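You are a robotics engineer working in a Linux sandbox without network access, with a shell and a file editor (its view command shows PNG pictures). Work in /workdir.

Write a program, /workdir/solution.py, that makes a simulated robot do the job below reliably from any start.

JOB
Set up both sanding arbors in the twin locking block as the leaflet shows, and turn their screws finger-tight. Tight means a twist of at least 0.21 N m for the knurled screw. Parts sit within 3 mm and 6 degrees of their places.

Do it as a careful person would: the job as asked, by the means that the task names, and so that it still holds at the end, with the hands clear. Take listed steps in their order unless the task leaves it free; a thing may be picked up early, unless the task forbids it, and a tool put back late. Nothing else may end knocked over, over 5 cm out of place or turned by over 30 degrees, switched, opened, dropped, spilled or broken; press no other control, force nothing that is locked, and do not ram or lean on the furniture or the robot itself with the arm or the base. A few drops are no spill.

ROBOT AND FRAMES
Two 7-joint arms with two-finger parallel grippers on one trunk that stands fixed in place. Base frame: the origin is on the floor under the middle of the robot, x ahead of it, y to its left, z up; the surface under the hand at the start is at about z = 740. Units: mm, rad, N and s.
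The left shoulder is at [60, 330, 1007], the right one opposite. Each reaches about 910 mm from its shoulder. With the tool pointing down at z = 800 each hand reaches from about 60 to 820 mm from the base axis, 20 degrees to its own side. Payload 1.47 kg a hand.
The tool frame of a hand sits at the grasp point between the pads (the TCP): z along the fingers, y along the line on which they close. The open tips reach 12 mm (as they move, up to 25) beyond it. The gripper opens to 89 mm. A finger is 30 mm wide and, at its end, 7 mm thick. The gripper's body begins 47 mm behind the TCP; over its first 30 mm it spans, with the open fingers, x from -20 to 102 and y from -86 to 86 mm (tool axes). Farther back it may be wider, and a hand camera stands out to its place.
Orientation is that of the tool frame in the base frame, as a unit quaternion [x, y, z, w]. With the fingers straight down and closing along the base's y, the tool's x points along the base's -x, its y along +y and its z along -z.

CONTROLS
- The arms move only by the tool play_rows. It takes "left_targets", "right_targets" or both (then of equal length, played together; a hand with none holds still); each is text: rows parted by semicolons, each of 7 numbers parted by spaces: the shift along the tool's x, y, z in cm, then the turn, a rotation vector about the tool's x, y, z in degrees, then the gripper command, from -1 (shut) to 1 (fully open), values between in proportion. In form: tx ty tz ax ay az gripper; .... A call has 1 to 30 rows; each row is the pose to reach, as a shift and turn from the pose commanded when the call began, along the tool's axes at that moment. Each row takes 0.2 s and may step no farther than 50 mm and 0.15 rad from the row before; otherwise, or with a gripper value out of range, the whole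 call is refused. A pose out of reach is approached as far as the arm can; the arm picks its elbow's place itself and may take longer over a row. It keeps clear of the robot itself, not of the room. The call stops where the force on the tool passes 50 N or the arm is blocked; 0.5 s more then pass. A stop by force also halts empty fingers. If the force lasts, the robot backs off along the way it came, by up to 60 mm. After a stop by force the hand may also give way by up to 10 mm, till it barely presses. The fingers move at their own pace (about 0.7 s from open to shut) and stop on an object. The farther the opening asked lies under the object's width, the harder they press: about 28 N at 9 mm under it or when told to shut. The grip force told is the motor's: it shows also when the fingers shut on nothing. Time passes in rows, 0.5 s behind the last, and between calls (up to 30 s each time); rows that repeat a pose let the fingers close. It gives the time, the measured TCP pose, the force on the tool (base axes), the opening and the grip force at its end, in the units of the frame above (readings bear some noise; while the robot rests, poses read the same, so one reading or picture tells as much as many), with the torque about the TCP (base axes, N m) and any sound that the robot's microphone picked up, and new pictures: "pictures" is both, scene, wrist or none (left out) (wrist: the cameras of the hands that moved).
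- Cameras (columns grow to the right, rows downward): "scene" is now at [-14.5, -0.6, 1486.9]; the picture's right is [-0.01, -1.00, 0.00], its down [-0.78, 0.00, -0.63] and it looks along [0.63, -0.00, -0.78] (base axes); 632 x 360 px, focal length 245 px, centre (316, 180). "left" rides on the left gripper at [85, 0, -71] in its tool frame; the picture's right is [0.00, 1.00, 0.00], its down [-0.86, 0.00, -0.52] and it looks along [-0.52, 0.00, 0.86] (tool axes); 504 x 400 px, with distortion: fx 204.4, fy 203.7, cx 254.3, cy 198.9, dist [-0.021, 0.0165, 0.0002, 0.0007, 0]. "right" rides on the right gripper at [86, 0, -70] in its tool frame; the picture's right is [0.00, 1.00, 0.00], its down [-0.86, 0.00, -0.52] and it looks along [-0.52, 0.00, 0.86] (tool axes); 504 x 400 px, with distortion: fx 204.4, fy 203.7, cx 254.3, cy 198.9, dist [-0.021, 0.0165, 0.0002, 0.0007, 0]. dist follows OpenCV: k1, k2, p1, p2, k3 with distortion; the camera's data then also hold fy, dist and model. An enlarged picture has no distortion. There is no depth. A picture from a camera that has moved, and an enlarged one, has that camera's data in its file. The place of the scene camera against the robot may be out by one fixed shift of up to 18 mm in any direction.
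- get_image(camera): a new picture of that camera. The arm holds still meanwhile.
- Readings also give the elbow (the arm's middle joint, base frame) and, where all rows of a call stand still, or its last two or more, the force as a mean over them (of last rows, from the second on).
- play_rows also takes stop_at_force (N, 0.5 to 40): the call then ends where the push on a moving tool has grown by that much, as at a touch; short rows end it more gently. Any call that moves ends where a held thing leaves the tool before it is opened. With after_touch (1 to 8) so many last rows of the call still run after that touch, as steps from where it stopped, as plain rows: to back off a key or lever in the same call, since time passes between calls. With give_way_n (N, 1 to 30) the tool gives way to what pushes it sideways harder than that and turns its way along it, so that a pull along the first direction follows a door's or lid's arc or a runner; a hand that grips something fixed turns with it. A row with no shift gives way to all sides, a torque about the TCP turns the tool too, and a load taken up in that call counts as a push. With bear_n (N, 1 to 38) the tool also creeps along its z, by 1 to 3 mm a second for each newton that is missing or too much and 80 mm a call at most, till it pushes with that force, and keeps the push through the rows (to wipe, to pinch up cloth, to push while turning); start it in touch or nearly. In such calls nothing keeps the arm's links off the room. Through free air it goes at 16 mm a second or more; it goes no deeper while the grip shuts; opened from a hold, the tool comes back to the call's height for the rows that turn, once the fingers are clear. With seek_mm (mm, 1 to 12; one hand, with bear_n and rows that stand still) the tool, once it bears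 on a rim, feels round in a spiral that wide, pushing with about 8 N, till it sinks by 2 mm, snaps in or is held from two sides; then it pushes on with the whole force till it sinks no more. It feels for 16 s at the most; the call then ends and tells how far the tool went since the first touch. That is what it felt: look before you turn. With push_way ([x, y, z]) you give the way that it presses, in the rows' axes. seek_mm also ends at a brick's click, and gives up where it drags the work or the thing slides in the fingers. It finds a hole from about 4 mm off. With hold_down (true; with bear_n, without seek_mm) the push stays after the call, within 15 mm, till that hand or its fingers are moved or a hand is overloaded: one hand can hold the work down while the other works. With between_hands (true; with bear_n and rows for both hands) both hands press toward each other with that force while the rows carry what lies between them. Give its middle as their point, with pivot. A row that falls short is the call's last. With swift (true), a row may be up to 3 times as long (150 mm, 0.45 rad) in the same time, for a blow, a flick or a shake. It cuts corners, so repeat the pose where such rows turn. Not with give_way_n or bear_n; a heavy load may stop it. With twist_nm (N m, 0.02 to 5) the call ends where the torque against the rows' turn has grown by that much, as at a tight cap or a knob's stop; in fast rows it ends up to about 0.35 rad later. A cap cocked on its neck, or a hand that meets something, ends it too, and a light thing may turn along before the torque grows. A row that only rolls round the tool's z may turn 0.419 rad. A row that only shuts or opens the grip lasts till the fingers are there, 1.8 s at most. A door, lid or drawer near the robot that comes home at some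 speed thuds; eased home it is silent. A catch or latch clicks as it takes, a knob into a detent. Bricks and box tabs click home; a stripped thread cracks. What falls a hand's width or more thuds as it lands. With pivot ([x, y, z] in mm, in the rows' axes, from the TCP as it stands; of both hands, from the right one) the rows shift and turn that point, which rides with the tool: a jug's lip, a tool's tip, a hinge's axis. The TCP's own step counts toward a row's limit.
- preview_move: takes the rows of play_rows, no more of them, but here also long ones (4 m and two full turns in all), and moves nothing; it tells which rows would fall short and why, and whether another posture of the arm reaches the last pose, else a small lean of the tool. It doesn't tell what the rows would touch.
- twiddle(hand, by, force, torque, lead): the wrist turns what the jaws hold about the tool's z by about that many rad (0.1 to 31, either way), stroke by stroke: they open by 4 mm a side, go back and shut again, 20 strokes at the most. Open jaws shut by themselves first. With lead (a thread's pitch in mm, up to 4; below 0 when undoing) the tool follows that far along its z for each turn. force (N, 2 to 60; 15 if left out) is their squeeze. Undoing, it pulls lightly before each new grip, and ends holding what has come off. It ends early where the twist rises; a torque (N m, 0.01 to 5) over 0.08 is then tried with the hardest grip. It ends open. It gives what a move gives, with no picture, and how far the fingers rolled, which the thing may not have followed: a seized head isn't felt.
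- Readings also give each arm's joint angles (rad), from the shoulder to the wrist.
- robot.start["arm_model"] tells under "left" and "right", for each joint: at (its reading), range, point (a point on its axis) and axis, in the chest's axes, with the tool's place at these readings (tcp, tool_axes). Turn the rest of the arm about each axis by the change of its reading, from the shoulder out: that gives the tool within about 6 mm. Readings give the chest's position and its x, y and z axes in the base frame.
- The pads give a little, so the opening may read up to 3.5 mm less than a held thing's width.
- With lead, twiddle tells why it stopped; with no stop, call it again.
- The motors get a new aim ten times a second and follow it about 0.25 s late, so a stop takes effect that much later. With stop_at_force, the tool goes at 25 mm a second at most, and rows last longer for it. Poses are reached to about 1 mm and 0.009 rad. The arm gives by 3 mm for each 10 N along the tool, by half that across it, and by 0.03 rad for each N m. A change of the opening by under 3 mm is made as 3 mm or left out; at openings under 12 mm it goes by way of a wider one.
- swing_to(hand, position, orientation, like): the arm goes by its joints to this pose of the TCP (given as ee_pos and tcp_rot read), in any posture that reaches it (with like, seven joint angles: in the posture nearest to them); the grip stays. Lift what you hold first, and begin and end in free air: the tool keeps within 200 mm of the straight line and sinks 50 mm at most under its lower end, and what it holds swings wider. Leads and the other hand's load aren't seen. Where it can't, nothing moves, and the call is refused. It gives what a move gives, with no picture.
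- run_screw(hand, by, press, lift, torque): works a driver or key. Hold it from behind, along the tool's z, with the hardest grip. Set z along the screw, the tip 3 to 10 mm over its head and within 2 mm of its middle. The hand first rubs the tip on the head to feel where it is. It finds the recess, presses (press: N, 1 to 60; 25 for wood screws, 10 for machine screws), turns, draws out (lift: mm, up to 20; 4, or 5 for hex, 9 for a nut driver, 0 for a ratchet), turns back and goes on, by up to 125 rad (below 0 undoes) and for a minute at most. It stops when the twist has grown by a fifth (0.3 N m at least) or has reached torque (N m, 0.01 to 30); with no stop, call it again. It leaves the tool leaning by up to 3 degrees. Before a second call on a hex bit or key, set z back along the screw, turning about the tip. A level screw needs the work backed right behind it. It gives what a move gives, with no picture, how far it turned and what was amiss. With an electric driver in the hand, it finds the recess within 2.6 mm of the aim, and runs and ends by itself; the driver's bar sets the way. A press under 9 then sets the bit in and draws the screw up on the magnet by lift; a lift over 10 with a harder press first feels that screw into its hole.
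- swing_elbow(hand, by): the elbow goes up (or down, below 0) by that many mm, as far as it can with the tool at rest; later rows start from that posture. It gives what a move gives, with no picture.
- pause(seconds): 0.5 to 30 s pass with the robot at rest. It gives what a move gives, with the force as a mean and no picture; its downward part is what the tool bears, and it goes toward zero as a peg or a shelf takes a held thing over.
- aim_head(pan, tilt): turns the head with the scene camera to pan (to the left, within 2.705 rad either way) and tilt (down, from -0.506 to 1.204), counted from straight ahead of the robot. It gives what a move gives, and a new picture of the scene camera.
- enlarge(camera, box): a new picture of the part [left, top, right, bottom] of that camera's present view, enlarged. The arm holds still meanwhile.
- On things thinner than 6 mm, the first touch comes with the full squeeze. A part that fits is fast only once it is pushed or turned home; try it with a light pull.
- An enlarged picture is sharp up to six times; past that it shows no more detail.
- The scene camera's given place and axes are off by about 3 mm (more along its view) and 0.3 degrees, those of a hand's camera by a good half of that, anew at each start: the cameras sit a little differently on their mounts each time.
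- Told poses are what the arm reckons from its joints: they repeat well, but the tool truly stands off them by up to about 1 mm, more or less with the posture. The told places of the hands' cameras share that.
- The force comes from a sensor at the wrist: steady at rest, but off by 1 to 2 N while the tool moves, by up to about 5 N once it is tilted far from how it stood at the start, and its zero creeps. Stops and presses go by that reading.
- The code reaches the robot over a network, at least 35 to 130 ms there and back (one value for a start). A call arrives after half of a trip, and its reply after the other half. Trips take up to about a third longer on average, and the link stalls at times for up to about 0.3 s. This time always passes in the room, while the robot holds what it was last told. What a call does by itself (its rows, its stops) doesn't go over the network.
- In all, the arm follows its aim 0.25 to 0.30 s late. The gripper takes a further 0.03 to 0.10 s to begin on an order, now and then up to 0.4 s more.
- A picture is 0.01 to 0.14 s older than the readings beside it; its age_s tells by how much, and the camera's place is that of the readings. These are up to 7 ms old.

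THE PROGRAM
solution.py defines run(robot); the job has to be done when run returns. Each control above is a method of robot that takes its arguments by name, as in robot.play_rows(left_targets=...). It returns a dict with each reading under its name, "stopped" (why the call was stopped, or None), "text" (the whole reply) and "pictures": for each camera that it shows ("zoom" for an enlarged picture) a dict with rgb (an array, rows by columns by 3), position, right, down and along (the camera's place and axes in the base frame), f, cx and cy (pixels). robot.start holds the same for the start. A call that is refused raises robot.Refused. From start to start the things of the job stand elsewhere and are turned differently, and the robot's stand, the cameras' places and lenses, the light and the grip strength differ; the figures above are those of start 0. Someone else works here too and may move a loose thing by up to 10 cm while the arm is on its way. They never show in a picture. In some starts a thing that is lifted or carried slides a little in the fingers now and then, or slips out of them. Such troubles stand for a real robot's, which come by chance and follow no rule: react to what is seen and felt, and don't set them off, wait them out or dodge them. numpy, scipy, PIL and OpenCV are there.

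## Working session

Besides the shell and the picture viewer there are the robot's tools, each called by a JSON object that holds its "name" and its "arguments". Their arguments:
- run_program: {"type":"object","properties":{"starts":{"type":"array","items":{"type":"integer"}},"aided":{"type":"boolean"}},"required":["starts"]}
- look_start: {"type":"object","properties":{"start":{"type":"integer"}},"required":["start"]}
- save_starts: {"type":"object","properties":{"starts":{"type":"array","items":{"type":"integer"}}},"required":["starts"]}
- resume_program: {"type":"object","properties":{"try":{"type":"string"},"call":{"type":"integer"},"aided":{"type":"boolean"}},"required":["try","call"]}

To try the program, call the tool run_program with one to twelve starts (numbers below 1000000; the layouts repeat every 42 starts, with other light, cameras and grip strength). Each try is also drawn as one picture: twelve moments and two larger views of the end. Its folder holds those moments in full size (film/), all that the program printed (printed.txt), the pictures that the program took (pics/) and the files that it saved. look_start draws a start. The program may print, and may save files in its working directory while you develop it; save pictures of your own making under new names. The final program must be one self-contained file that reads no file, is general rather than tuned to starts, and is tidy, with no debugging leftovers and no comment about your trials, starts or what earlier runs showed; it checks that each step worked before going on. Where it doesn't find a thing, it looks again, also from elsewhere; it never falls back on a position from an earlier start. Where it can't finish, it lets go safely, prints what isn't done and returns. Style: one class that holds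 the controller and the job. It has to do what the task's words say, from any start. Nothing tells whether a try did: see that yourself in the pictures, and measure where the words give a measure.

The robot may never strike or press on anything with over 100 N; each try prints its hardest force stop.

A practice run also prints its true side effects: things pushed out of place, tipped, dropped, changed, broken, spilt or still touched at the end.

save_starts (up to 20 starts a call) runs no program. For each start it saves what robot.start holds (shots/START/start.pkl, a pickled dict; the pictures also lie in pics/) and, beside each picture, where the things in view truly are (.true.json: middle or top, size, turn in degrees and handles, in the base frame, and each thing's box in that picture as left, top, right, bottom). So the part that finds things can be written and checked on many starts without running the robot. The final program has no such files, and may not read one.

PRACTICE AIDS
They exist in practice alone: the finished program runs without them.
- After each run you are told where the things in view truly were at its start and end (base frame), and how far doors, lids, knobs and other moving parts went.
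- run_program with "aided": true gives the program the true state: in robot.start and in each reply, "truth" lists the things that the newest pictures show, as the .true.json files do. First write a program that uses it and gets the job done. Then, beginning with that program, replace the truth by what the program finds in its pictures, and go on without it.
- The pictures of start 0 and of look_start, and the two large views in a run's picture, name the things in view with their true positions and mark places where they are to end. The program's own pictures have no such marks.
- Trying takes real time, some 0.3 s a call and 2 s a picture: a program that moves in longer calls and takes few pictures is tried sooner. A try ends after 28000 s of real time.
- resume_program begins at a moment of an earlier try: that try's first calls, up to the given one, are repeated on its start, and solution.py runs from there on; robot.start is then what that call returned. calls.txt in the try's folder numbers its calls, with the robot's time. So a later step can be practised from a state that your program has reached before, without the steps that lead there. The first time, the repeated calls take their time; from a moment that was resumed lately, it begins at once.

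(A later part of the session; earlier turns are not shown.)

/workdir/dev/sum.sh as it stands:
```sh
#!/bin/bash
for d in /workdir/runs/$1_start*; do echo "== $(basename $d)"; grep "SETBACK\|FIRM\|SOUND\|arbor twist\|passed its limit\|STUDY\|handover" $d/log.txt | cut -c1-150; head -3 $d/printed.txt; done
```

{"name": "run_program", "arguments": {"starts": [90,98,99,100,101,105,106,107,108,110,111,112]}}

```text
start 90: the program ran to its end; ended at 1210 s after 592 calls; force stops 0; side effects: none; picture: runs/034_start90/film.png
truly, at the start (base frame, mm): long arbor middle [480.0, 250.0, 835.0], turned -63.0 degrees; black distance ring middle [489.0, -64.0, 747.0], turned 87.0 degrees; guide bearing middle [426.0, 148.0, 746.0], turned 85.0 degrees; silver distance ring middle [494.0, -136.0, 744.0], turned 75.0 degrees; red sanding drum middle [508.0, -342.0, 750.0], turned 89.0 degrees; cup washer middle [490.0, 78.0, 745.0], turned 117.0 degrees; long arbor middle [560.0, 290.0, 835.0], turned -38.0 degrees; silver distance ring middle [418.0, 36.0, 744.0], turned 107.0 degrees; blue sanding drum middle [432.0, -209.0, 750.0], turned 71.0 degrees; silver distance ring middle [428.0, -79.0, 744.0], turned 76.0 degrees; green polishing drum middle [527.0, -235.0, 749.0], turned 96.0 degrees; cup washer middle [509.0, -7.0, 745.0], turned 92.0 degrees; knurled screw middle [614.0, -211.0, 764.0], turned 94.0 degrees; knurled screw middle [618.0, -271.0, 764.0], turned 94.0 degrees; screw stand middle [616.0, -241.0, 753.0], turned -86.0 degrees; arbor stand middle [520.0, 270.0, 780.0], turned -63.0 degrees
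truly, at the end (base frame, mm): long arbor middle [598.0, -83.0, 843.0], turned -92.0 degrees; black distance ring middle [598.0, 49.0, 877.0], turned 78.0 degrees; guide bearing middle [598.0, 48.0, 891.0], turned 68.0 degrees; silver distance ring middle [598.0, -83.0, 903.0], turned 68.0 degrees; red sanding drum middle [598.0, 48.0, 916.0], turned 114.0 degrees; cup washer middle [598.0, 48.0, 930.0], turned 109.0 degrees; long arbor middle [598.0, 48.0, 843.0], turned -92.0 degrees; silver distance ring middle [598.0, 48.0, 901.0], turned 116.0 degrees; blue sanding drum middle [597.0, -83.0, 889.0], turned 51.0 degrees; silver distance ring middle [598.0, -83.0, 874.0], turned 58.0 degrees; green polishing drum middle [598.0, -84.0, 916.0], turned 63.0 degrees; cup washer middle [597.0, -83.0, 930.0], turned 71.0 degrees; knurled screw middle [598.0, -83.0, 934.0], turned -35.0 degrees; knurled screw middle [598.0, 48.0, 934.0], turned 42.0 degrees; brown mailer left inner wall middle [348.0, -524.0, 741.0], turned to 0.0 degrees (shut 90.0, open 0.0); left sprung finger middle [537.0, 620.0, 849.0], turned to -0.0 degrees (shut 0.0, open 16.0)
truly, parts that move: left sprung finger turns from 0 (shut) to 16 (open) degrees: -0 at the start, -0 to -0 on the way, -0 at the end; brown mailer left inner wall turns from 90 (shut) to 0 (open) degrees: 0 at the start, 0 to 0 on the way, 0 at the end; brown mailer left wall top turns from 90 (shut) to 0 (open) degrees: 0 at the start, 0 to 0 on the way, 0 at the end

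start 98: the program ran to its end; ended at 1217 s after 574 calls; force stops 0; side effects: none; picture: runs/034_start98/film.png
truly, at the start (base frame, mm): long arbor middle [506.0, 253.0, 835.0], turned -88.0 degrees; black distance ring middle [506.0, -63.0, 747.0], turned 115.0 degrees; guide bearing middle [452.0, 159.0, 746.0], turned 94.0 degrees; silver distance ring middle [471.0, -147.0, 744.0], turned 79.0 degrees; red sanding drum middle [428.0, -325.0, 750.0], turned 120.0 degrees; cup washer middle [580.0, 172.0, 745.0], turned 70.0 degrees; long arbor middle [595.0, 256.0, 835.0], turned -63.0 degrees; silver distance ring middle [439.0, 57.0, 744.0], turned 89.0 degrees; blue sanding drum middle [439.0, -233.0, 750.0], turned 67.0 degrees; silver distance ring middle [439.0, -11.0, 744.0], turned 120.0 degrees; green polishing drum middle [550.0, -212.0, 749.0], turned 99.0 degrees; cup washer middle [515.0, 18.0, 745.0], turned 101.0 degrees; knurled screw middle [683.0, -272.0, 764.0], turned 66.0 degrees; knurled screw middle [659.0, -327.0, 764.0], turned 66.0 degrees; arbor stand middle [551.0, 255.0, 780.0], turned -88.0 degrees; screw stand middle [671.0, -299.0, 753.0], turned -114.0 degrees
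truly, at the end (base frame, mm): long arbor middle [598.0, -83.0, 843.0], turned -92.0 degrees; black distance ring middle [598.0, 49.0, 877.0], turned 134.0 degrees; guide bearing middle [598.0, 50.0, 891.0], turned 55.0 degrees; silver distance ring middle [598.0, -83.0, 874.0], turned 71.0 degrees; red sanding drum middle [598.0, 50.0, 916.0], turned 136.0 degrees; cup washer middle [598.0, -82.0, 930.0], turned -80.0 degrees; long arbor middle [598.0, 50.0, 843.0], turned -92.0 degrees; silver distance ring middle [598.0, 50.0, 901.0], turned 88.0 degrees; blue sanding drum middle [598.0, -83.0, 889.0], turned 66.0 degrees; silver distance ring middle [598.0, -82.0, 903.0], turned 89.0 degrees; green polishing drum middle [598.0, -83.0, 916.0], turned 112.0 degrees; cup washer middle [598.0, 50.0, 930.0], turned 76.0 degrees; knurled screw middle [598.0, -83.0, 934.0], turned -152.0 degrees; knurled screw middle [598.0, 50.0, 934.0], turned -4.0 degrees; brown mailer left inner wall middle [348.0, -524.0, 741.0], turned to 0.0 degrees (shut 90.0, open 0.0); left sprung finger middle [537.0, 620.0, 849.0], turned to -0.0 degrees (shut 0.0, open 16.0)
truly, parts that move: left sprung finger turns from 0 (shut) to 16 (open) degrees: -0 at the start, -0 to -0 on the way, -0 at the end; brown mailer left inner wall turns from 90 (shut) to 0 (open) degrees: 0 at the start, 0 to 0 on the way, 0 at the end; brown mailer left wall top turns from 90 (shut) to 0 (open) degrees: 0 at the start, 0 to 0 on the way, 0 at the end; brown mailer left lid wing turns from 90 (shut) to 0 (open) degrees: 0 at the start, 0 to 0 on the way, 0 at the end

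start 99: the program ran to its end; ended at 1264 s after 628 calls; force stops 0; side effects: none; picture: runs/034_start99/film.png
truly, at the start (base frame, mm): long arbor middle [540.0, 241.0, 835.0], turned -95.0 degrees; black distance ring middle [517.0, -38.0, 747.0], turned 91.0 degrees; guide bearing middle [409.0, 142.0, 746.0], turned 91.0 degrees; silver distance ring middle [504.0, -111.0, 744.0], turned 86.0 degrees; red sanding drum middle [432.0, -305.0, 750.0], turned 81.0 degrees; cup washer middle [545.0, 145.0, 745.0], turned 93.0 degrees; long arbor middle [630.0, 233.0, 835.0], turned -70.0 degrees; silver distance ring middle [482.0, 99.0, 744.0], turned 122.0 degrees; blue sanding drum middle [425.0, -185.0, 750.0], turned 72.0 degrees; silver distance ring middle [417.0, -19.0, 744.0], turned 109.0 degrees; green polishing drum middle [532.0, -301.0, 749.0], turned 58.0 degrees; cup washer middle [507.0, 32.0, 745.0], turned 104.0 degrees; knurled screw middle [631.0, -249.0, 764.0], turned 121.0 degrees; knurled screw middle [662.0, -300.0, 764.0], turned 121.0 degrees; screw stand middle [647.0, -275.0, 753.0], turned -59.0 degrees; arbor stand middle [585.0, 237.0, 780.0], turned -95.0 degrees
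truly, at the end (base frame, mm): long arbor middle [598.0, -83.0, 843.0], turned -92.0 degrees; black distance ring middle [598.0, 49.0, 877.0], turned 121.0 degrees; guide bearing middle [598.0, 49.0, 891.0], turned 90.0 degrees; silver distance ring middle [598.0, -83.0, 903.0], turned 67.0 degrees; red sanding drum middle [598.0, 49.0, 916.0], turned 101.0 degrees; cup washer middle [598.0, 49.0, 930.0], turned -8.0 degrees; long arbor middle [598.0, 49.0, 843.0], turned -92.0 degrees; silver distance ring middle [598.0, 49.0, 901.0], turned 117.0 degrees; blue sanding drum middle [598.0, -83.0, 889.0], turned 69.0 degrees; silver distance ring middle [598.0, -83.0, 874.0], turned 86.0 degrees; green polishing drum middle [598.0, -83.0, 916.0], turned 65.0 degrees; cup washer middle [598.0, -83.0, 930.0], turned 84.0 degrees; knurled screw middle [598.0, 49.0, 934.0], turned 43.0 degrees; knurled screw middle [598.0, -83.0, 934.0], turned -4.0 degrees; brown mailer left inner wall middle [348.0, -524.0, 741.0], turned to 0.0 degrees (shut 90.0, open 0.0); left sprung finger middle [537.0, 620.0, 849.0], turned to -0.0 degrees (shut 0.0, open 16.0)
truly, parts that move: left sprung finger turns from 0 (shut) to 16 (open) degrees: -0 at the start, -0 to -0 on the way, -0 at the end; brown mailer left inner wall turns from 90 (shut) to 0 (open) degrees: 0 at the start, 0 to 0 on the way, 0 at the end; brown mailer left wall top turns from 90 (shut) to 0 (open) degrees: 0 at the start, 0 to 0 on the way, 0 at the end

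start 100: the program ran to its end; ended at 1311 s after 647 calls; force stops 1, the hardest at 50 N; side effects: none; picture: runs/034_start100/film.png
truly, at the start (base frame, mm): long arbor middle [486.0, 271.0, 835.0], turned -107.0 degrees; black distance ring middle [503.0, -70.0, 747.0], turned 94.0 degrees; guide bearing middle [424.0, 131.0, 746.0], turned 67.0 degrees; silver distance ring middle [455.0, -131.0, 744.0], turned 91.0 degrees; red sanding drum middle [429.0, -315.0, 750.0], turned 73.0 degrees; cup washer middle [568.0, 155.0, 745.0], turned 84.0 degrees; long arbor middle [572.0, 246.0, 835.0], turned -82.0 degrees; silver distance ring middle [495.0, 123.0, 744.0], turned 97.0 degrees; blue sanding drum middle [433.0, -222.0, 750.0], turned 120.0 degrees; silver distance ring middle [413.0, 13.0, 744.0], turned 68.0 degrees; green polishing drum middle [517.0, -239.0, 749.0], turned 95.0 degrees; cup washer middle [505.0, -5.0, 745.0], turned 91.0 degrees; knurled screw middle [621.0, -283.0, 764.0], turned 125.0 degrees; knurled screw middle [656.0, -332.0, 764.0], turned 125.0 degrees; arbor stand middle [529.0, 258.0, 780.0], turned -107.0 degrees; screw stand middle [638.0, -308.0, 753.0], turned -55.0 degrees
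truly, at the end (base frame, mm): long arbor middle [598.0, -82.0, 843.0], turned -92.0 degrees; black distance ring middle [598.0, 49.0, 877.0], turned 115.0 degrees; guide bearing middle [598.0, 49.0, 891.0], turned 72.0 degrees; silver distance ring middle [598.0, -82.0, 874.0], turned 75.0 degrees; red sanding drum middle [598.0, 49.0, 916.0], turned 83.0 degrees; cup washer middle [598.0, -82.0, 930.0], turned -82.0 degrees; long arbor middle [598.0, 49.0, 843.0], turned -91.0 degrees; silver distance ring middle [598.0, 49.0, 901.0], turned 87.0 degrees; blue sanding drum middle [598.0, -82.0, 889.0], turned 111.0 degrees; silver distance ring middle [598.0, -82.0, 903.0], turned 29.0 degrees; green polishing drum middle [598.0, -82.0, 916.0], turned 86.0 degrees; cup washer middle [598.0, 49.0, 930.0], turned 64.0 degrees; knurled screw middle [598.0, -82.0, 934.0], turned -7.0 degrees; knurled screw middle [598.0, 49.0, 934.0], turned 43.0 degrees; brown mailer left inner wall middle [348.0, -524.0, 741.0], turned to 0.0 degrees (shut 90.0, open 0.0); left sprung finger middle [537.0, 620.0, 849.0], turned to -0.0 degrees (shut 0.0, open 16.0)
truly, parts that move: left sprung finger turns from 0 (shut) to 16 (open) degrees: -0 at the start, -0 to -0 on the way, -0 at the end; brown mailer left inner wall turns from 90 (shut) to 0 (open) degrees: 0 at the start, 0 to 0 on the way, 0 at the end; brown mailer left wall top turns from 90 (shut) to 0 (open) degrees: 0 at the start, 0 to 0 on the way, 0 at the end; brown mailer left lid wing turns from 90 (shut) to 0 (open) degrees: 0 at the start, 0 to 0 on the way, 0 at the end

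start 101: the program ran to its end; ended at 1272 s after 613 calls; force stops 0; side effects: none; picture: runs/034_start101/film.png
truly, at the start (base frame, mm): long arbor middle [542.0, 257.0, 835.0], turned -89.0 degrees; black distance ring middle [504.0, -52.0, 747.0], turned 80.0 degrees; guide bearing middle [441.0, 191.0, 746.0], turned 74.0 degrees; silver distance ring middle [505.0, -189.0, 744.0], turned 86.0 degrees; red sanding drum middle [422.0, -284.0, 750.0], turned 95.0 degrees; cup washer middle [516.0, 113.0, 745.0], turned 59.0 degrees; long arbor middle [632.0, 258.0, 835.0], turned -64.0 degrees; silver distance ring middle [417.0, 38.0, 744.0], turned 91.0 degrees; blue sanding drum middle [435.0, -124.0, 750.0], turned 106.0 degrees; silver distance ring middle [514.0, -118.0, 744.0], turned 101.0 degrees; green polishing drum middle [534.0, -297.0, 749.0], turned 101.0 degrees; cup washer middle [504.0, 5.0, 745.0], turned 85.0 degrees; knurled screw middle [635.0, -265.0, 764.0], turned 126.0 degrees; knurled screw middle [671.0, -313.0, 764.0], turned 126.0 degrees; arbor stand middle [587.0, 257.0, 780.0], turned -89.0 degrees; screw stand middle [653.0, -289.0, 753.0], turned -54.0 degrees
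truly, at the end (base frame, mm): long arbor middle [598.0, -82.0, 843.0], turned -92.0 degrees; black distance ring middle [598.0, 49.0, 877.0], turned 64.0 degrees; guide bearing middle [598.0, 49.0, 891.0], turned 72.0 degrees; silver distance ring middle [598.0, -83.0, 874.0], turned 84.0 degrees; red sanding drum middle [598.0, 49.0, 916.0], turned 100.0 degrees; cup washer middle [598.0, -82.0, 930.0], turned 32.0 degrees; long arbor middle [598.0, 49.0, 843.0], turned -92.0 degrees; silver distance ring middle [598.0, 49.0, 901.0], turned 90.0 degrees; blue sanding drum middle [598.0, -82.0, 889.0], turned 87.0 degrees; silver distance ring middle [598.0, -82.0, 903.0], turned 82.0 degrees; green polishing drum middle [598.0, -82.0, 916.0], turned 89.0 degrees; cup washer middle [598.0, 49.0, 930.0], turned 56.0 degrees; knurled screw middle [598.0, 49.0, 934.0], turned 39.0 degrees; knurled screw middle [598.0, -82.0, 934.0], turned 7.0 degrees; brown mailer left inner wall middle [348.0, -524.0, 741.0], turned to 0.0 degrees (shut 90.0, open 0.0); left sprung finger middle [537.0, 620.0, 849.0], turned to -0.0 degrees (shut 0.0, open 16.0)
truly, parts that move: left sprung finger turns from 0 (shut) to 16 (open) degrees: -0 at the start, -0 to -0 on the way, -0 at the end; brown mailer left inner wall turns from 90 (shut) to 0 (open) degrees: 0 at the start, 0 to 0 on the way, 0 at the end; brown mailer left wall top turns from 90 (shut) to 0 (open) degrees: 0 at the start, 0 to 0 on the way, 0 at the end

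start 105: the program ran to its end; ended at 1355 s after 647 calls; force stops 1, the hardest at 50 N; side effects: none; picture: runs/034_start105/film.png
truly, at the start (base frame, mm): long arbor middle [521.0, 305.0, 835.0], turned -109.0 degrees; black distance ring middle [486.0, -66.0, 747.0], turned 86.0 degrees; guide bearing middle [449.0, 145.0, 746.0], turned 85.0 degrees; silver distance ring middle [509.0, -123.0, 744.0], turned 84.0 degrees; red sanding drum middle [416.0, -335.0, 750.0], turned 88.0 degrees; cup washer middle [541.0, 156.0, 745.0], turned 128.0 degrees; long arbor middle [606.0, 276.0, 835.0], turned -84.0 degrees; silver distance ring middle [446.0, 42.0, 744.0], turned 74.0 degrees; blue sanding drum middle [426.0, -184.0, 750.0], turned 82.0 degrees; silver distance ring middle [413.0, -43.0, 744.0], turned 98.0 degrees; green polishing drum middle [520.0, -224.0, 749.0], turned 59.0 degrees; cup washer middle [507.0, 29.0, 745.0], turned 99.0 degrees; knurled screw middle [623.0, -233.0, 764.0], turned 100.0 degrees; knurled screw middle [634.0, -292.0, 764.0], turned 100.0 degrees; arbor stand middle [563.0, 291.0, 780.0], turned -109.0 degrees; screw stand middle [628.0, -263.0, 753.0], turned -80.0 degrees
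truly, at the end (base frame, mm): long arbor middle [598.0, -83.0, 843.0], turned -93.0 degrees; black distance ring middle [598.0, 49.0, 877.0], turned 119.0 degrees; guide bearing middle [598.0, 48.0, 891.0], turned 79.0 degrees; silver distance ring middle [598.0, -83.0, 903.0], turned 40.0 degrees; red sanding drum middle [598.0, 49.0, 916.0], turned 105.0 degrees; cup washer middle [598.0, 49.0, 930.0], turned 36.0 degrees; long arbor middle [598.0, 49.0, 843.0], turned -92.0 degrees; silver distance ring middle [598.0, 48.0, 901.0], turned 75.0 degrees; blue sanding drum middle [598.0, -83.0, 889.0], turned 65.0 degrees; silver distance ring middle [598.0, -83.0, 874.0], turned 68.0 degrees; green polishing drum middle [598.0, -83.0, 916.0], turned 49.0 degrees; cup washer middle [598.0, -83.0, 930.0], turned 124.0 degrees; knurled screw middle [598.0, -83.0, 934.0], turned -30.0 degrees; knurled screw middle [598.0, 49.0, 934.0], turned 28.0 degrees; brown mailer left inner wall middle [348.0, -524.0, 741.0], turned to 0.0 degrees (shut 90.0, open 0.0); left sprung finger middle [537.0, 620.0, 849.0], turned to -0.0 degrees (shut 0.0, open 16.0)
truly, parts that move: left sprung finger turns from 0 (shut) to 16 (open) degrees: -0 at the start, -0 to -0 on the way, -0 at the end; brown mailer left inner wall turns from 90 (shut) to 0 (open) degrees: 0 at the start, 0 to 0 on the way, 0 at the end; brown mailer left wall top turns from 90 (shut) to 0 (open) degrees: 0 at the start, 0 to 0 on the way, 0 at the end

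start 106: the program ran to its end; ended at 1203 s after 597 calls; force stops 0; side effects: none; picture: runs/034_start106/film.png
truly, at the start (base frame, mm): long arbor middle [563.0, 260.0, 835.0], turned -73.0 degrees; black distance ring middle [514.0, -87.0, 747.0], turned 93.0 degrees; guide bearing middle [461.0, 201.0, 746.0], turned 72.0 degrees; silver distance ring middle [446.0, -117.0, 744.0], turned 80.0 degrees; red sanding drum middle [453.0, -318.0, 750.0], turned 87.0 degrees; cup washer middle [475.0, 126.0, 745.0], turned 64.0 degrees; long arbor middle [649.0, 286.0, 835.0], turned -48.0 degrees; silver distance ring middle [504.0, -9.0, 744.0], turned 100.0 degrees; blue sanding drum middle [425.0, -206.0, 750.0], turned 100.0 degrees; silver distance ring middle [412.0, 23.0, 744.0], turned 100.0 degrees; green polishing drum middle [541.0, -319.0, 749.0], turned 89.0 degrees; cup washer middle [485.0, 50.0, 745.0], turned 93.0 degrees; knurled screw middle [612.0, -200.0, 764.0], turned 92.0 degrees; knurled screw middle [613.0, -260.0, 764.0], turned 92.0 degrees; arbor stand middle [606.0, 273.0, 780.0], turned -73.0 degrees
truly, at the end (base frame, mm): long arbor middle [598.0, -82.0, 843.0], turned -92.0 degrees; black distance ring middle [598.0, 49.0, 877.0], turned 101.0 degrees; guide bearing middle [598.0, 49.0, 891.0], turned 69.0 degrees; silver distance ring middle [598.0, -82.0, 874.0], turned 69.0 degrees; red sanding drum middle [598.0, 50.0, 916.0], turned 100.0 degrees; cup washer middle [598.0, -83.0, 930.0], turned -166.0 degrees; long arbor middle [598.0, 50.0, 843.0], turned -92.0 degrees; silver distance ring middle [598.0, -82.0, 903.0], turned 73.0 degrees; blue sanding drum middle [598.0, -82.0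, 889.0], turned 95.0 degrees; silver distance ring middle [598.0, 50.0, 901.0], turned 102.0 degrees; green polishing drum middle [598.0, -82.0, 916.0], turned 93.0 degrees; cup washer middle [598.0, 50.0, 930.0], turned 77.0 degrees; knurled screw middle [598.0, -82.0, 934.0], turned -11.0 degrees; knurled screw middle [598.0, 50.0, 934.0], turned -5.0 degrees; brown mailer left inner wall middle [348.0, -524.0, 741.0], turned to 0.0 degrees (shut 90.0, open 0.0); left sprung finger middle [537.0, 620.0, 849.0], turned to -0.0 degrees (shut 0.0, open 16.0)
truly, parts that move: left sprung finger turns from 0 (shut) to 16 (open) degrees: -0 at the start, -0 to -0 on the way, -0 at the end; brown mailer left inner wall turns from 90 (shut) to 0 (open) degrees: 0 at the start, 0 to 0 on the way, 0 at the end; brown mailer left wall top turns from 90 (shut) to 0 (open) degrees: 0 at the start, 0 to 0 on the way, 0 at the end

start 107: the program ran to its end; ended at 1251 s after 587 calls; force stops 0; side effects: none; picture: runs/034_start107/film.png
truly, at the start (base frame, mm): long arbor middle [470.0, 224.0, 835.0], turned -69.0 degrees; black distance ring middle [500.0, -43.0, 747.0], turned 109.0 degrees; guide bearing middle [433.0, 126.0, 746.0], turned 105.0 degrees; silver distance ring middle [509.0, -114.0, 744.0], turned 83.0 degrees; red sanding drum middle [423.0, -338.0, 750.0], turned 93.0 degrees; cup washer middle [509.0, 89.0, 745.0], turned 104.0 degrees; long arbor middle [554.0, 257.0, 835.0], turned -44.0 degrees; silver distance ring middle [411.0, 25.0, 744.0], turned 109.0 degrees; blue sanding drum middle [438.0, -158.0, 750.0], turned 83.0 degrees; silver distance ring middle [429.0, -45.0, 744.0], turned 60.0 degrees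; green polishing drum middle [549.0, -233.0, 749.0], turned 63.0 degrees; cup washer middle [505.0, 32.0, 745.0], turned 87.0 degrees; knurled screw middle [655.0, -232.0, 764.0], turned 101.0 degrees; knurled screw middle [667.0, -291.0, 764.0], turned 101.0 degrees; arbor stand middle [512.0, 241.0, 780.0], turned -69.0 degrees; screw stand middle [661.0, -261.0, 753.0], turned -79.0 degrees
truly, at the end (base frame, mm): long arbor middle [598.0, -83.0, 843.0], turned -92.0 degrees; black distance ring middle [598.0, 49.0, 877.0], turned 113.0 degrees; guide bearing middle [598.0, 48.0, 891.0], turned 68.0 degrees; silver distance ring middle [598.0, -83.0, 903.0], turned 69.0 degrees; red sanding drum middle [597.0, 49.0, 916.0], turned 108.0 degrees; cup washer middle [598.0, 48.0, 930.0], turned 92.0 degrees; long arbor middle [598.0, 49.0, 843.0], turned -92.0 degrees; silver distance ring middle [598.0, 49.0, 901.0], turned 112.0 degrees; blue sanding drum middle [598.0, -83.0, 889.0], turned 72.0 degrees; silver distance ring middle [598.0, -84.0, 874.0], turned 51.0 degrees; green polishing drum middle [598.0, -84.0, 916.0], turned 68.0 degrees; cup washer middle [598.0, -84.0, 930.0], turned 68.0 degrees; knurled screw middle [598.0, -83.0, 934.0], turned -37.0 degrees; knurled screw middle [598.0, 49.0, 934.0], turned 57.0 degrees; brown mailer left inner wall middle [348.0, -524.0, 741.0], turned to 0.0 degrees (shut 90.0, open 0.0); left sprung finger middle [537.0, 620.0, 849.0], turned to -0.0 degrees (shut 0.0, open 16.0)
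truly, parts that move: left sprung finger turns from 0 (shut) to 16 (open) degrees: -0 at the start, -0 to -0 on the way, -0 at the end; brown mailer left inner wall turns from 90 (shut) to 0 (open) degrees: 0 at the start, 0 to 0 on the way, 0 at the end; brown mailer left wall top turns from 90 (shut) to 0 (open) degrees: 0 at the start, 0 to 0 on the way, 0 at the end

start 108: the program ran to its end; ended at 1230 s after 609 calls; force stops 0; side effects: none; picture: runs/034_start108/film.png
truly, at the start (base frame, mm): long arbor middle [543.0, 228.0, 835.0], turned -87.0 degrees; black distance ring middle [488.0, -56.0, 747.0], turned 72.0 degrees; guide bearing middle [426.0, 131.0, 746.0], turned 101.0 degrees; silver distance ring middle [530.0, -174.0, 744.0], turned 60.0 degrees; red sanding drum middle [446.0, -285.0, 750.0], turned 76.0 degrees; cup washer middle [516.0, 130.0, 745.0], turned 126.0 degrees; long arbor middle [633.0, 232.0, 835.0], turned -62.0 degrees; silver distance ring middle [456.0, 40.0, 744.0], turned 87.0 degrees; blue sanding drum middle [433.0, -152.0, 750.0], turned 77.0 degrees; silver distance ring middle [425.0, -61.0, 744.0], turned 100.0 degrees; green polishing drum middle [546.0, -305.0, 749.0], turned 108.0 degrees; cup washer middle [511.0, 44.0, 745.0], turned 81.0 degrees; knurled screw middle [664.0, -266.0, 764.0], turned 67.0 degrees; knurled screw middle [641.0, -321.0, 764.0], turned 67.0 degrees; arbor stand middle [588.0, 230.0, 780.0], turned -87.0 degrees; arbor leaflet middle [787.0, -17.0, 953.0], turned -90.0 degrees
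truly, at the end (base frame, mm): long arbor middle [598.0, -82.0, 843.0], turned -93.0 degrees; black distance ring middle [598.0, 49.0, 877.0], turned 67.0 degrees; guide bearing middle [598.0, 49.0, 891.0], turned 96.0 degrees; silver distance ring middle [598.0, -82.0, 903.0], turned 41.0 degrees; red sanding drum middle [598.0, 48.0, 916.0], turned 89.0 degrees; cup washer middle [598.0, 49.0, 930.0], turned 14.0 degrees; long arbor middle [598.0, 49.0, 843.0], turned -92.0 degrees; silver distance ring middle [598.0, 48.0, 901.0], turned 92.0 degrees; blue sanding drum middle [598.0, -82.0, 889.0], turned 64.0 degrees; silver distance ring middle [598.0, -82.0, 874.0], turned 88.0 degrees; green polishing drum middle [598.0, -83.0, 916.0], turned 90.0 degrees; cup washer middle [598.0, -82.0, 930.0], turned 59.0 degrees; knurled screw middle [598.0, -82.0, 934.0], turned 18.0 degrees; knurled screw middle [598.0, 49.0, 934.0], turned -4.0 degrees; brown mailer left inner wall middle [348.0, -524.0, 741.0], turned to 0.0 degrees (shut 90.0, open 0.0); left sprung finger middle [537.0, 620.0, 849.0], turned to -0.0 degrees (shut 0.0, open 16.0)
truly, parts that move: left sprung finger turns from 0 (shut) to 16 (open) degrees: -0 at the start, -0 to -0 on the way, -0 at the end; brown mailer left inner wall turns from 90 (shut) to 0 (open) degrees: 0 at the start, 0 to 0 on the way, 0 at the end; brown mailer left wall top turns from 90 (shut) to 0 (open) degrees: 0 at the start, 0 to 0 on the way, 0 at the end; brown mailer left lid wing turns from 90 (shut) to 0 (open) degrees: 0 at the start, 0 to 0 on the way, 0 at the end

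start 110: the program ran to its end; ended at 1255 s after 631 calls; force stops 0; side effects: none; picture: runs/034_start110/film.png
truly, at the start (base frame, mm): long arbor middle [578.0, 290.0, 835.0], turned -95.0 degrees; black distance ring middle [491.0, -47.0, 747.0], turned 86.0 degrees; guide bearing middle [459.0, 166.0, 746.0], turned 65.0 degrees; silver distance ring middle [516.0, -135.0, 744.0], turned 88.0 degrees; red sanding drum middle [443.0, -298.0, 750.0], turned 95.0 degrees; cup washer middle [511.0, 73.0, 745.0], turned 75.0 degrees; long arbor middle [668.0, 282.0, 835.0], turned -70.0 degrees; silver distance ring middle [428.0, 72.0, 744.0], turned 110.0 degrees; blue sanding drum middle [439.0, -130.0, 750.0], turned 93.0 degrees; silver distance ring middle [423.0, -19.0, 744.0], turned 106.0 degrees; green polishing drum middle [533.0, -221.0, 749.0], turned 72.0 degrees; cup washer middle [493.0, 11.0, 745.0], turned 98.0 degrees; knurled screw middle [627.0, -243.0, 764.0], turned 100.0 degrees; knurled screw middle [638.0, -302.0, 764.0], turned 100.0 degrees; arbor stand middle [623.0, 286.0, 780.0], turned -95.0 degrees; screw stand middle [632.0, -272.0, 753.0], turned -80.0 degrees
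truly, at the end (base frame, mm): long arbor middle [598.0, -83.0, 843.0], turned -92.0 degrees; black distance ring middle [598.0, 50.0, 877.0], turned 145.0 degrees; guide bearing middle [598.0, 50.0, 891.0], turned 56.0 degrees; silver distance ring middle [598.0, -83.0, 903.0], turned 68.0 degrees; red sanding drum middle [598.0, 49.0, 916.0], turned 107.0 degrees; cup washer middle [598.0, -83.0, 930.0], turned 41.0 degrees; long arbor middle [598.0, 49.0, 843.0], turned -92.0 degrees; silver distance ring middle [598.0, 49.0, 901.0], turned 110.0 degrees; blue sanding drum middle [598.0, -83.0, 889.0], turned 72.0 degrees; silver distance ring middle [598.0, -83.0, 874.0], turned 77.0 degrees; green polishing drum middle [598.0, -83.0, 916.0], turned 52.0 degrees; cup washer middle [597.0, 49.0, 930.0], turned 81.0 degrees; knurled screw middle [598.0, -83.0, 934.0], turned -40.0 degrees; knurled screw middle [598.0, 49.0, 934.0], turned 30.0 degrees; brown mailer left inner wall middle [348.0, -524.0, 741.0], turned to 0.0 degrees (shut 90.0, open 0.0); left sprung finger middle [537.0, 620.0, 849.0], turned to -0.0 degrees (shut 0.0, open 16.0)
truly, parts that move: left sprung finger turns from 0 (shut) to 16 (open) degrees: -0 at the start, -0 to -0 on the way, -0 at the end; brown mailer left inner wall turns from 90 (shut) to 0 (open) degrees: 0 at the start, 0 to 0 on the way, 0 at the end; brown mailer left wall top turns from 90 (shut) to 0 (open) degrees: 0 at the start, 0 to 0 on the way, 0 at the end; brown mailer left lid wing turns from 90 (shut) to 0 (open) degrees: 0 at the start, 0 to 0 on the way, 0 at the end

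start 111: the program ran to its end; ended at 1292 s after 616 calls; force stops 0; side effects: none; picture: runs/034_start111/film.png
truly, at the start (base frame, mm): long arbor middle [514.0, 225.0, 835.0], turned -56.0 degrees; black distance ring middle [513.0, -87.0, 747.0], turned 90.0 degrees; guide bearing middle [413.0, 117.0, 746.0], turned 90.0 degrees; silver distance ring middle [517.0, -183.0, 744.0], turned 77.0 degrees; red sanding drum middle [439.0, -326.0, 750.0], turned 77.0 degrees; cup washer middle [478.0, 109.0, 745.0], turned 73.0 degrees; long arbor middle [588.0, 275.0, 835.0], turned -31.0 degrees; silver distance ring middle [410.0, 50.0, 744.0], turned 89.0 degrees; blue sanding drum middle [437.0, -130.0, 750.0], turned 102.0 degrees; silver distance ring middle [409.0, -49.0, 744.0], turned 74.0 degrees; green polishing drum middle [556.0, -254.0, 749.0], turned 99.0 degrees; cup washer middle [493.0, 40.0, 745.0], turned 109.0 degrees; knurled screw middle [656.0, -275.0, 764.0], turned 73.0 degrees; knurled screw middle [638.0, -332.0, 764.0], turned 73.0 degrees; arbor stand middle [551.0, 250.0, 780.0], turned -56.0 degrees; screw stand middle [647.0, -303.0, 753.0], turned -107.0 degrees
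truly, at the end (base frame, mm): long arbor middle [598.0, -83.0, 843.0], turned -93.0 degrees; black distance ring middle [598.0, 49.0, 877.0], turned 90.0 degrees; guide bearing middle [598.0, 49.0, 891.0], turned 47.0 degrees; silver distance ring middle [598.0, -83.0, 903.0], turned 75.0 degrees; red sanding drum middle [598.0, 49.0, 916.0], turned 67.0 degrees; cup washer middle [598.0, -83.0, 930.0], turned 39.0 degrees; long arbor middle [598.0, 49.0, 843.0], turned -91.0 degrees; silver distance ring middle [598.0, 49.0, 901.0], turned 87.0 degrees; blue sanding drum middle [598.0, -83.0, 889.0], turned 68.0 degrees; silver distance ring middle [598.0, -83.0, 874.0], turned 52.0 degrees; green polishing drum middle [598.0, -83.0, 916.0], turned 87.0 degrees; cup washer middle [598.0, 49.0, 930.0], turned 96.0 degrees; knurled screw middle [598.0, -83.0, 934.0], turned 18.0 degrees; knurled screw middle [598.0, 49.0, 934.0], turned 28.0 degrees; brown mailer left inner wall middle [348.0, -524.0, 741.0], turned to 0.0 degrees (shut 90.0, open 0.0); left sprung finger middle [537.0, 620.0, 849.0], turned to -0.0 degrees (shut 0.0, open 16.0)
truly, parts that move: left sprung finger turns from 0 (shut) to 16 (open) degrees: -0 at the start, -0 to -0 on the way, -0 at the end; brown mailer left inner wall turns from 90 (shut) to 0 (open) degrees: 0 at the start, 0 to 0 on the way, 0 at the end; brown mailer left wall top turns from 90 (shut) to 0 (open) degrees: 0 at the start, 0 to 0 on the way, 0 at the end; brown mailer left lid wing turns from 90 (shut) to 0 (open) degrees: 0 at the start, 0 to 0 on the way, 0 at the end

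start 112: the program ran to its end; ended at 1162 s after 576 calls; force stops 0; side effects: none; picture: runs/034_start112/film.png
truly, at the start (base frame, mm): long arbor middle [573.0, 298.0, 835.0], turned -102.0 degrees; black distance ring middle [498.0, -50.0, 747.0], turned 102.0 degrees; guide bearing middle [470.0, 177.0, 746.0], turned 86.0 degrees; silver distance ring middle [447.0, -137.0, 744.0], turned 112.0 degrees; red sanding drum middle [448.0, -310.0, 750.0], turned 84.0 degrees; cup washer middle [491.0, 109.0, 745.0], turned 84.0 degrees; long arbor middle [661.0, 279.0, 835.0], turned -77.0 degrees; silver distance ring middle [441.0, 34.0, 744.0], turned 80.0 degrees; blue sanding drum middle [417.0, -206.0, 750.0], turned 91.0 degrees; silver distance ring middle [436.0, -69.0, 744.0], turned 70.0 degrees; green polishing drum middle [533.0, -254.0, 749.0], turned 83.0 degrees; cup washer middle [503.0, 42.0, 745.0], turned 79.0 degrees; knurled screw middle [609.0, -248.0, 764.0], turned 97.0 degrees; knurled screw middle [616.0, -308.0, 764.0], turned 97.0 degrees; arbor stand middle [617.0, 289.0, 780.0], turned -102.0 degrees; arbor leaflet middle [787.0, -17.0, 953.0], turned -90.0 degrees
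truly, at the end (base frame, mm): long arbor middle [598.0, -82.0, 843.0], turned -91.0 degrees; black distance ring middle [598.0, 48.0, 877.0], turned 106.0 degrees; guide bearing middle [598.0, 48.0, 891.0], turned 25.0 degrees; silver distance ring middle [598.0, -82.0, 903.0], turned 93.0 degrees; red sanding drum middle [598.0, 48.0, 916.0], turned 95.0 degrees; cup washer middle [598.0, 48.0, 930.0], turned 62.0 degrees; long arbor middle [598.0, 49.0, 843.0], turned -91.0 degrees; silver distance ring middle [598.0, 48.0, 901.0], turned 79.0 degrees; blue sanding drum middle [598.0, -82.0, 889.0], turned 84.0 degrees; silver distance ring middle [598.0, -82.0, 874.0], turned 52.0 degrees; green polishing drum middle [598.0, -82.0, 916.0], turned 76.0 degrees; cup washer middle [598.0, -82.0, 930.0], turned 52.0 degrees; knurled screw middle [598.0, 49.0, 934.0], turned 30.0 degrees; knurled screw middle [598.0, -82.0, 934.0], turned -27.0 degrees; brown mailer left inner wall middle [348.0, -524.0, 741.0], turned to 0.0 degrees (shut 90.0, open 0.0); left sprung finger middle [537.0, 620.0, 849.0], turned to -0.0 degrees (shut 0.0, open 16.0)
truly, parts that move: left sprung finger turns from 0 (shut) to 16 (open) degrees: -0 at the start, -0 to -0 on the way, -0 at the end; brown mailer left inner wall turns from 90 (shut) to 0 (open) degrees: 0 at the start, 0 to 0 on the way, 0 at the end; brown mailer left wall top turns from 90 (shut) to 0 (open) degrees: 0 at the start, 0 to 0 on the way, 0 at the end; brown mailer left lid wing turns from 90 (shut) to 0 (open) degrees: 0 at the start, 0 to 0 on the way, 0 at the end
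```

```bash
cd /workdir; dev/sum.sh 034 | grep -v FIRM; for s in 100 105; do echo "--- $s"; grep -n -B9 -A6 "passed its limit" runs/034_start$s/log.txt | cut -c1-250; done
```

```text
== 034_start100
[406] SETBACK Astray('the silver ring is not on the spindle')
[682]   . l [567.2, 155.5, 770.3] yaw 59 F [0.1, -0.6, 1.2] Tz -0.02 w 31.5 28.1 j [0.2, 0.5, 0.1, 1.9, 0.2, 0.8, -2.0]  stopped in row 1 (left hand):
[682]   . newkey stopped in row 1 (left hand) the force on the tool passed its limit at 50 N (the readings are from after the 
[695] SETBACK Astray('the washer is not on the spindle')
== 034_start101
[199] SETBACK Missing('the black ring is no longer there')
== 034_start105
[307] SETBACK Setback('the silver ring is no longer there')
[313] SETBACK Setback('the silver ring is no longer there')
[688]   . l [602.6, -86.4, 958.3] yaw -18 F [-0.6, 0.6, 1.5] Tz 0.0 w 31.6 27.8 j [0.5, 0.7, 0.3, 1.2, -0.3, 1.1, -2.6] {'bear_n': 7, 'push_way': [0.1
[688]   . newkey stopped in row 3 (left hand) the force on the tool passed its limit at 50 N (the readings are from after the 
[688] SETBACK Setback('the washer does not go onto the spindle')
[756] SETBACK Astray('the washer is not on the spindle')
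== 034_start106
[250] SETBACK Missing('the bearing is no longer there')
== 034_start107
[546] SETBACK Missing('the green drum is no longer there')
== 034_start108
[302] SETBACK Missing('the silver ring is no longer there')
== 034_start110
[218] SETBACK Astray('the black ring is not on the spindle')
[557] SETBACK Missing('the green drum is no longer there')
== 034_start111
[305] SETBACK Setback('the silver ring is no longer there')
== 034_start112
== 034_start90
[306] SETBACK Setback('the silver ring is no longer there')
== 034_start98
== 034_start99
[138] SETBACK Setback('the arbor hangs too low in the fingers to pass over the block')
[538] SETBACK Astray('the silver ring is not on the spindle')
--- 100
630-[668] stock [('washer', [568.0, 156.0], 0.99)]
631-[668] plan washer left (-5.063785618598766, 58.59733723743534, 12.0, 48)
632-[672]   . l [567.9, 155.1, 990.1] yaw 59 F [-0.3, -0.7, 1.0] Tz 0.0 w 48.3 0.2 j [0.1, 0.3, 0.1, 1.6, 0.2, 1.3, -1.9]   
633-[674]   . l [567.3, 155.2, 868.4] yaw 59 F [0.4, -0.7, 1.0] Tz -0.03 w 48.3 0.0 j [0.1, 0.4, 0.1, 1.8, 0.2, 1.0, -2.0]   
634-[677]   . l [568.2, 155.1, 816.6] yaw 59 F [0.3, -0.5, 0.9] Tz -0.01 w 48.3 0.0 j [0.1, 0.5, 0.1, 1.9, 0.2, 0.9, -2.0] {'stop_at_force': 7}  
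635-[677]   . pic 75 left
636-[677] locate [568.4  155.95 750.  ] -> (array([567.76, 155.84, 750.  ]), array([-0., -0.,  1.]), 0.5873864172026515) [0.95]
637-[678]   . l [567.2, 155.0, 814.8] yaw 59 F [0.0, -0.6, 0.6] Tz -0.01 w 48.3 0.1 j [0.1, 0.5, 0.1, 1.9, 0.2, 0.9, -2.0]   
638-[681]   . l [567.0, 155.2, 768.7] yaw 59 F [0.4, -0.5, 0.9] Tz -0.01 w 48.3 0.0 j [0.2, 0.5, 0.1, 1.9, 0.2, 0.8, -2.0] {'stop_at_force': 7}  
639:[682]   . l [567.2, 155.5, 770.3] yaw 59 F [0.1, -0.6, 1.2] Tz -0.02 w 31.5 28.1 j [0.2, 0.5, 0.1, 1.9, 0.2, 0.8, -2.0]  stopped in row 1 (left hand): the force on the tool passed its limit at 50 N (the readings are from after the stop); the comm
640-[682]   . newkey stops so far 1, the hardest at 50 N
641:[682]   . newkey stopped in row 1 (left hand) the force on the tool passed its limit at 50 N (the readings are from after the 
642-[682] grasp 34 31.5 28.1
643-[683]   . l [567.4, 155.5, 770.3] yaw 59 F [0.2, -0.5, 0.7] Tz -0.02 w 31.2 27.7 j [0.2, 0.5, 0.1, 1.9, 0.2, 0.8, -2.0]   
644-[683]   . pic 76 left
645-[683] locate [568.36 155.84 751.27] -> (array([567.29, 155.81, 751.21]), array([-0.01, -0.01,  1.  ]), 0.8719160115967194) [0.89, 0.86, 0.83]
646-[683] held washer expected [-3.87  0.   18.74] seen [-3.31  0.9  18.92] tilt -0.62 0.87
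647-[685]   . l [566.5, 155.4, 871.7] yaw 59 F [0.7, -0.2, 0.3] Tz -0.03 w 0.0 22.2 j [0.1, 0.4, 0.1, 1.9, 0.2, 1.0, -2.0]  stopped in row 6 (left hand): the held thing left the tool; the commanded pose is now the measured one 
--- 105
608-[653] held washer expected [ 5.97 -0.43 16.69] seen [ 7.85 -0.03 15.97] tilt -0.92 0.49
609-[653] moved in hand [ 1.88  0.4  -0.72] -0.87
610-[654]   . l [600.8, -84.3, 963.5] yaw -18 F [-0.4, 0.4, -0.6] Tz 0.01 w 32.9 28.4 j [0.5, 0.6, 0.3, 1.2, -0.3, 1.1, -2.6]   
611-[656]   . l [600.3, -84.3, 957.8] yaw -17 F [-0.5, 0.6, 0.1] Tz 0.0 w 31.6 27.5 j [0.5, 0.6, 0.3, 1.3, -0.3, 1.1, -2.6] {'stop_at_force': 7} stopped in row 6 (left hand): the force on the tool changed by as much as was asked; the commanded pose n
612-[656]   . newkey stopped in row 6 (left hand) the force on the tool changed by as much as was asked; the commanded pose now li
613-[656] left 4.16
614-[673]   . l [600.9, -85.3, 957.2] yaw -17 F [-1.7, 3.2, 7.0] Tz 0.02 w 31.6 28.1 j [0.5, 0.6, 0.3, 1.3, -0.3, 1.1, -2.6] {'bear_n': 7, 'push_way': [0.1915, 0.001, 0.9815], 'seek_mm': 3}  
615-[673]   . newkey the left tool went since the first touch [0.1, -1.1, -0.4]
616-[673] left after seek 3.56
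617:[688]   . l [602.6, -86.4, 958.3] yaw -18 F [-0.6, 0.6, 1.5] Tz 0.0 w 31.6 27.8 j [0.5, 0.7, 0.3, 1.2, -0.3, 1.1, -2.6] {'bear_n': 7, 'push_way': [0.1942, 0.0014, 0.981], 'seek_mm': 3} stopped in row 3 (left hand): the force on the tool passed it
618-[688]   . newkey stops so far 1, the hardest at 50 N
619:[688]   . newkey stopped in row 3 (left hand) the force on the tool passed its limit at 50 N (the readings are from after the 
620-[688] left after seek 4.66
621-[688] SETBACK Setback('the washer does not go onto the spindle')
622-[691]   . l [602.8, -86.3, 1009.1] yaw -18 F [-0.2, 0.3, -0.9] Tz 0.01 w 31.6 28.2 j [0.5, 0.7, 0.3, 1.1, -0.3, 1.3, -2.7]   
623-[693]   . l [508.2, 28.0, 1009.5] yaw -17 F [-0.3, 0.2, -0.5] Tz 0.03 w 31.6 27.6 j [0.2, 0.1, 0.4, 1.9, -0.1, 1.0, -2.8]   
624-[694]   . l [508.5, 27.7, 1009.3] yaw -17 F [-0.5, 0.4, -0.4] Tz 0.02 w 31.6 28.1 j [0.3, 0.1, 0.4, 1.9, -0.1, 1.0, -2.8]   
625-[700]   . l [508.6, 27.4, 897.2] yaw -17 F [0.1, 0.4, -0.5] Tz 0.01 w 31.6 27.8 j [0.3, 0.2, 0.4, 2.1, -0.2, 0.7, -2.7] {'stop_at_force': 9}  
```

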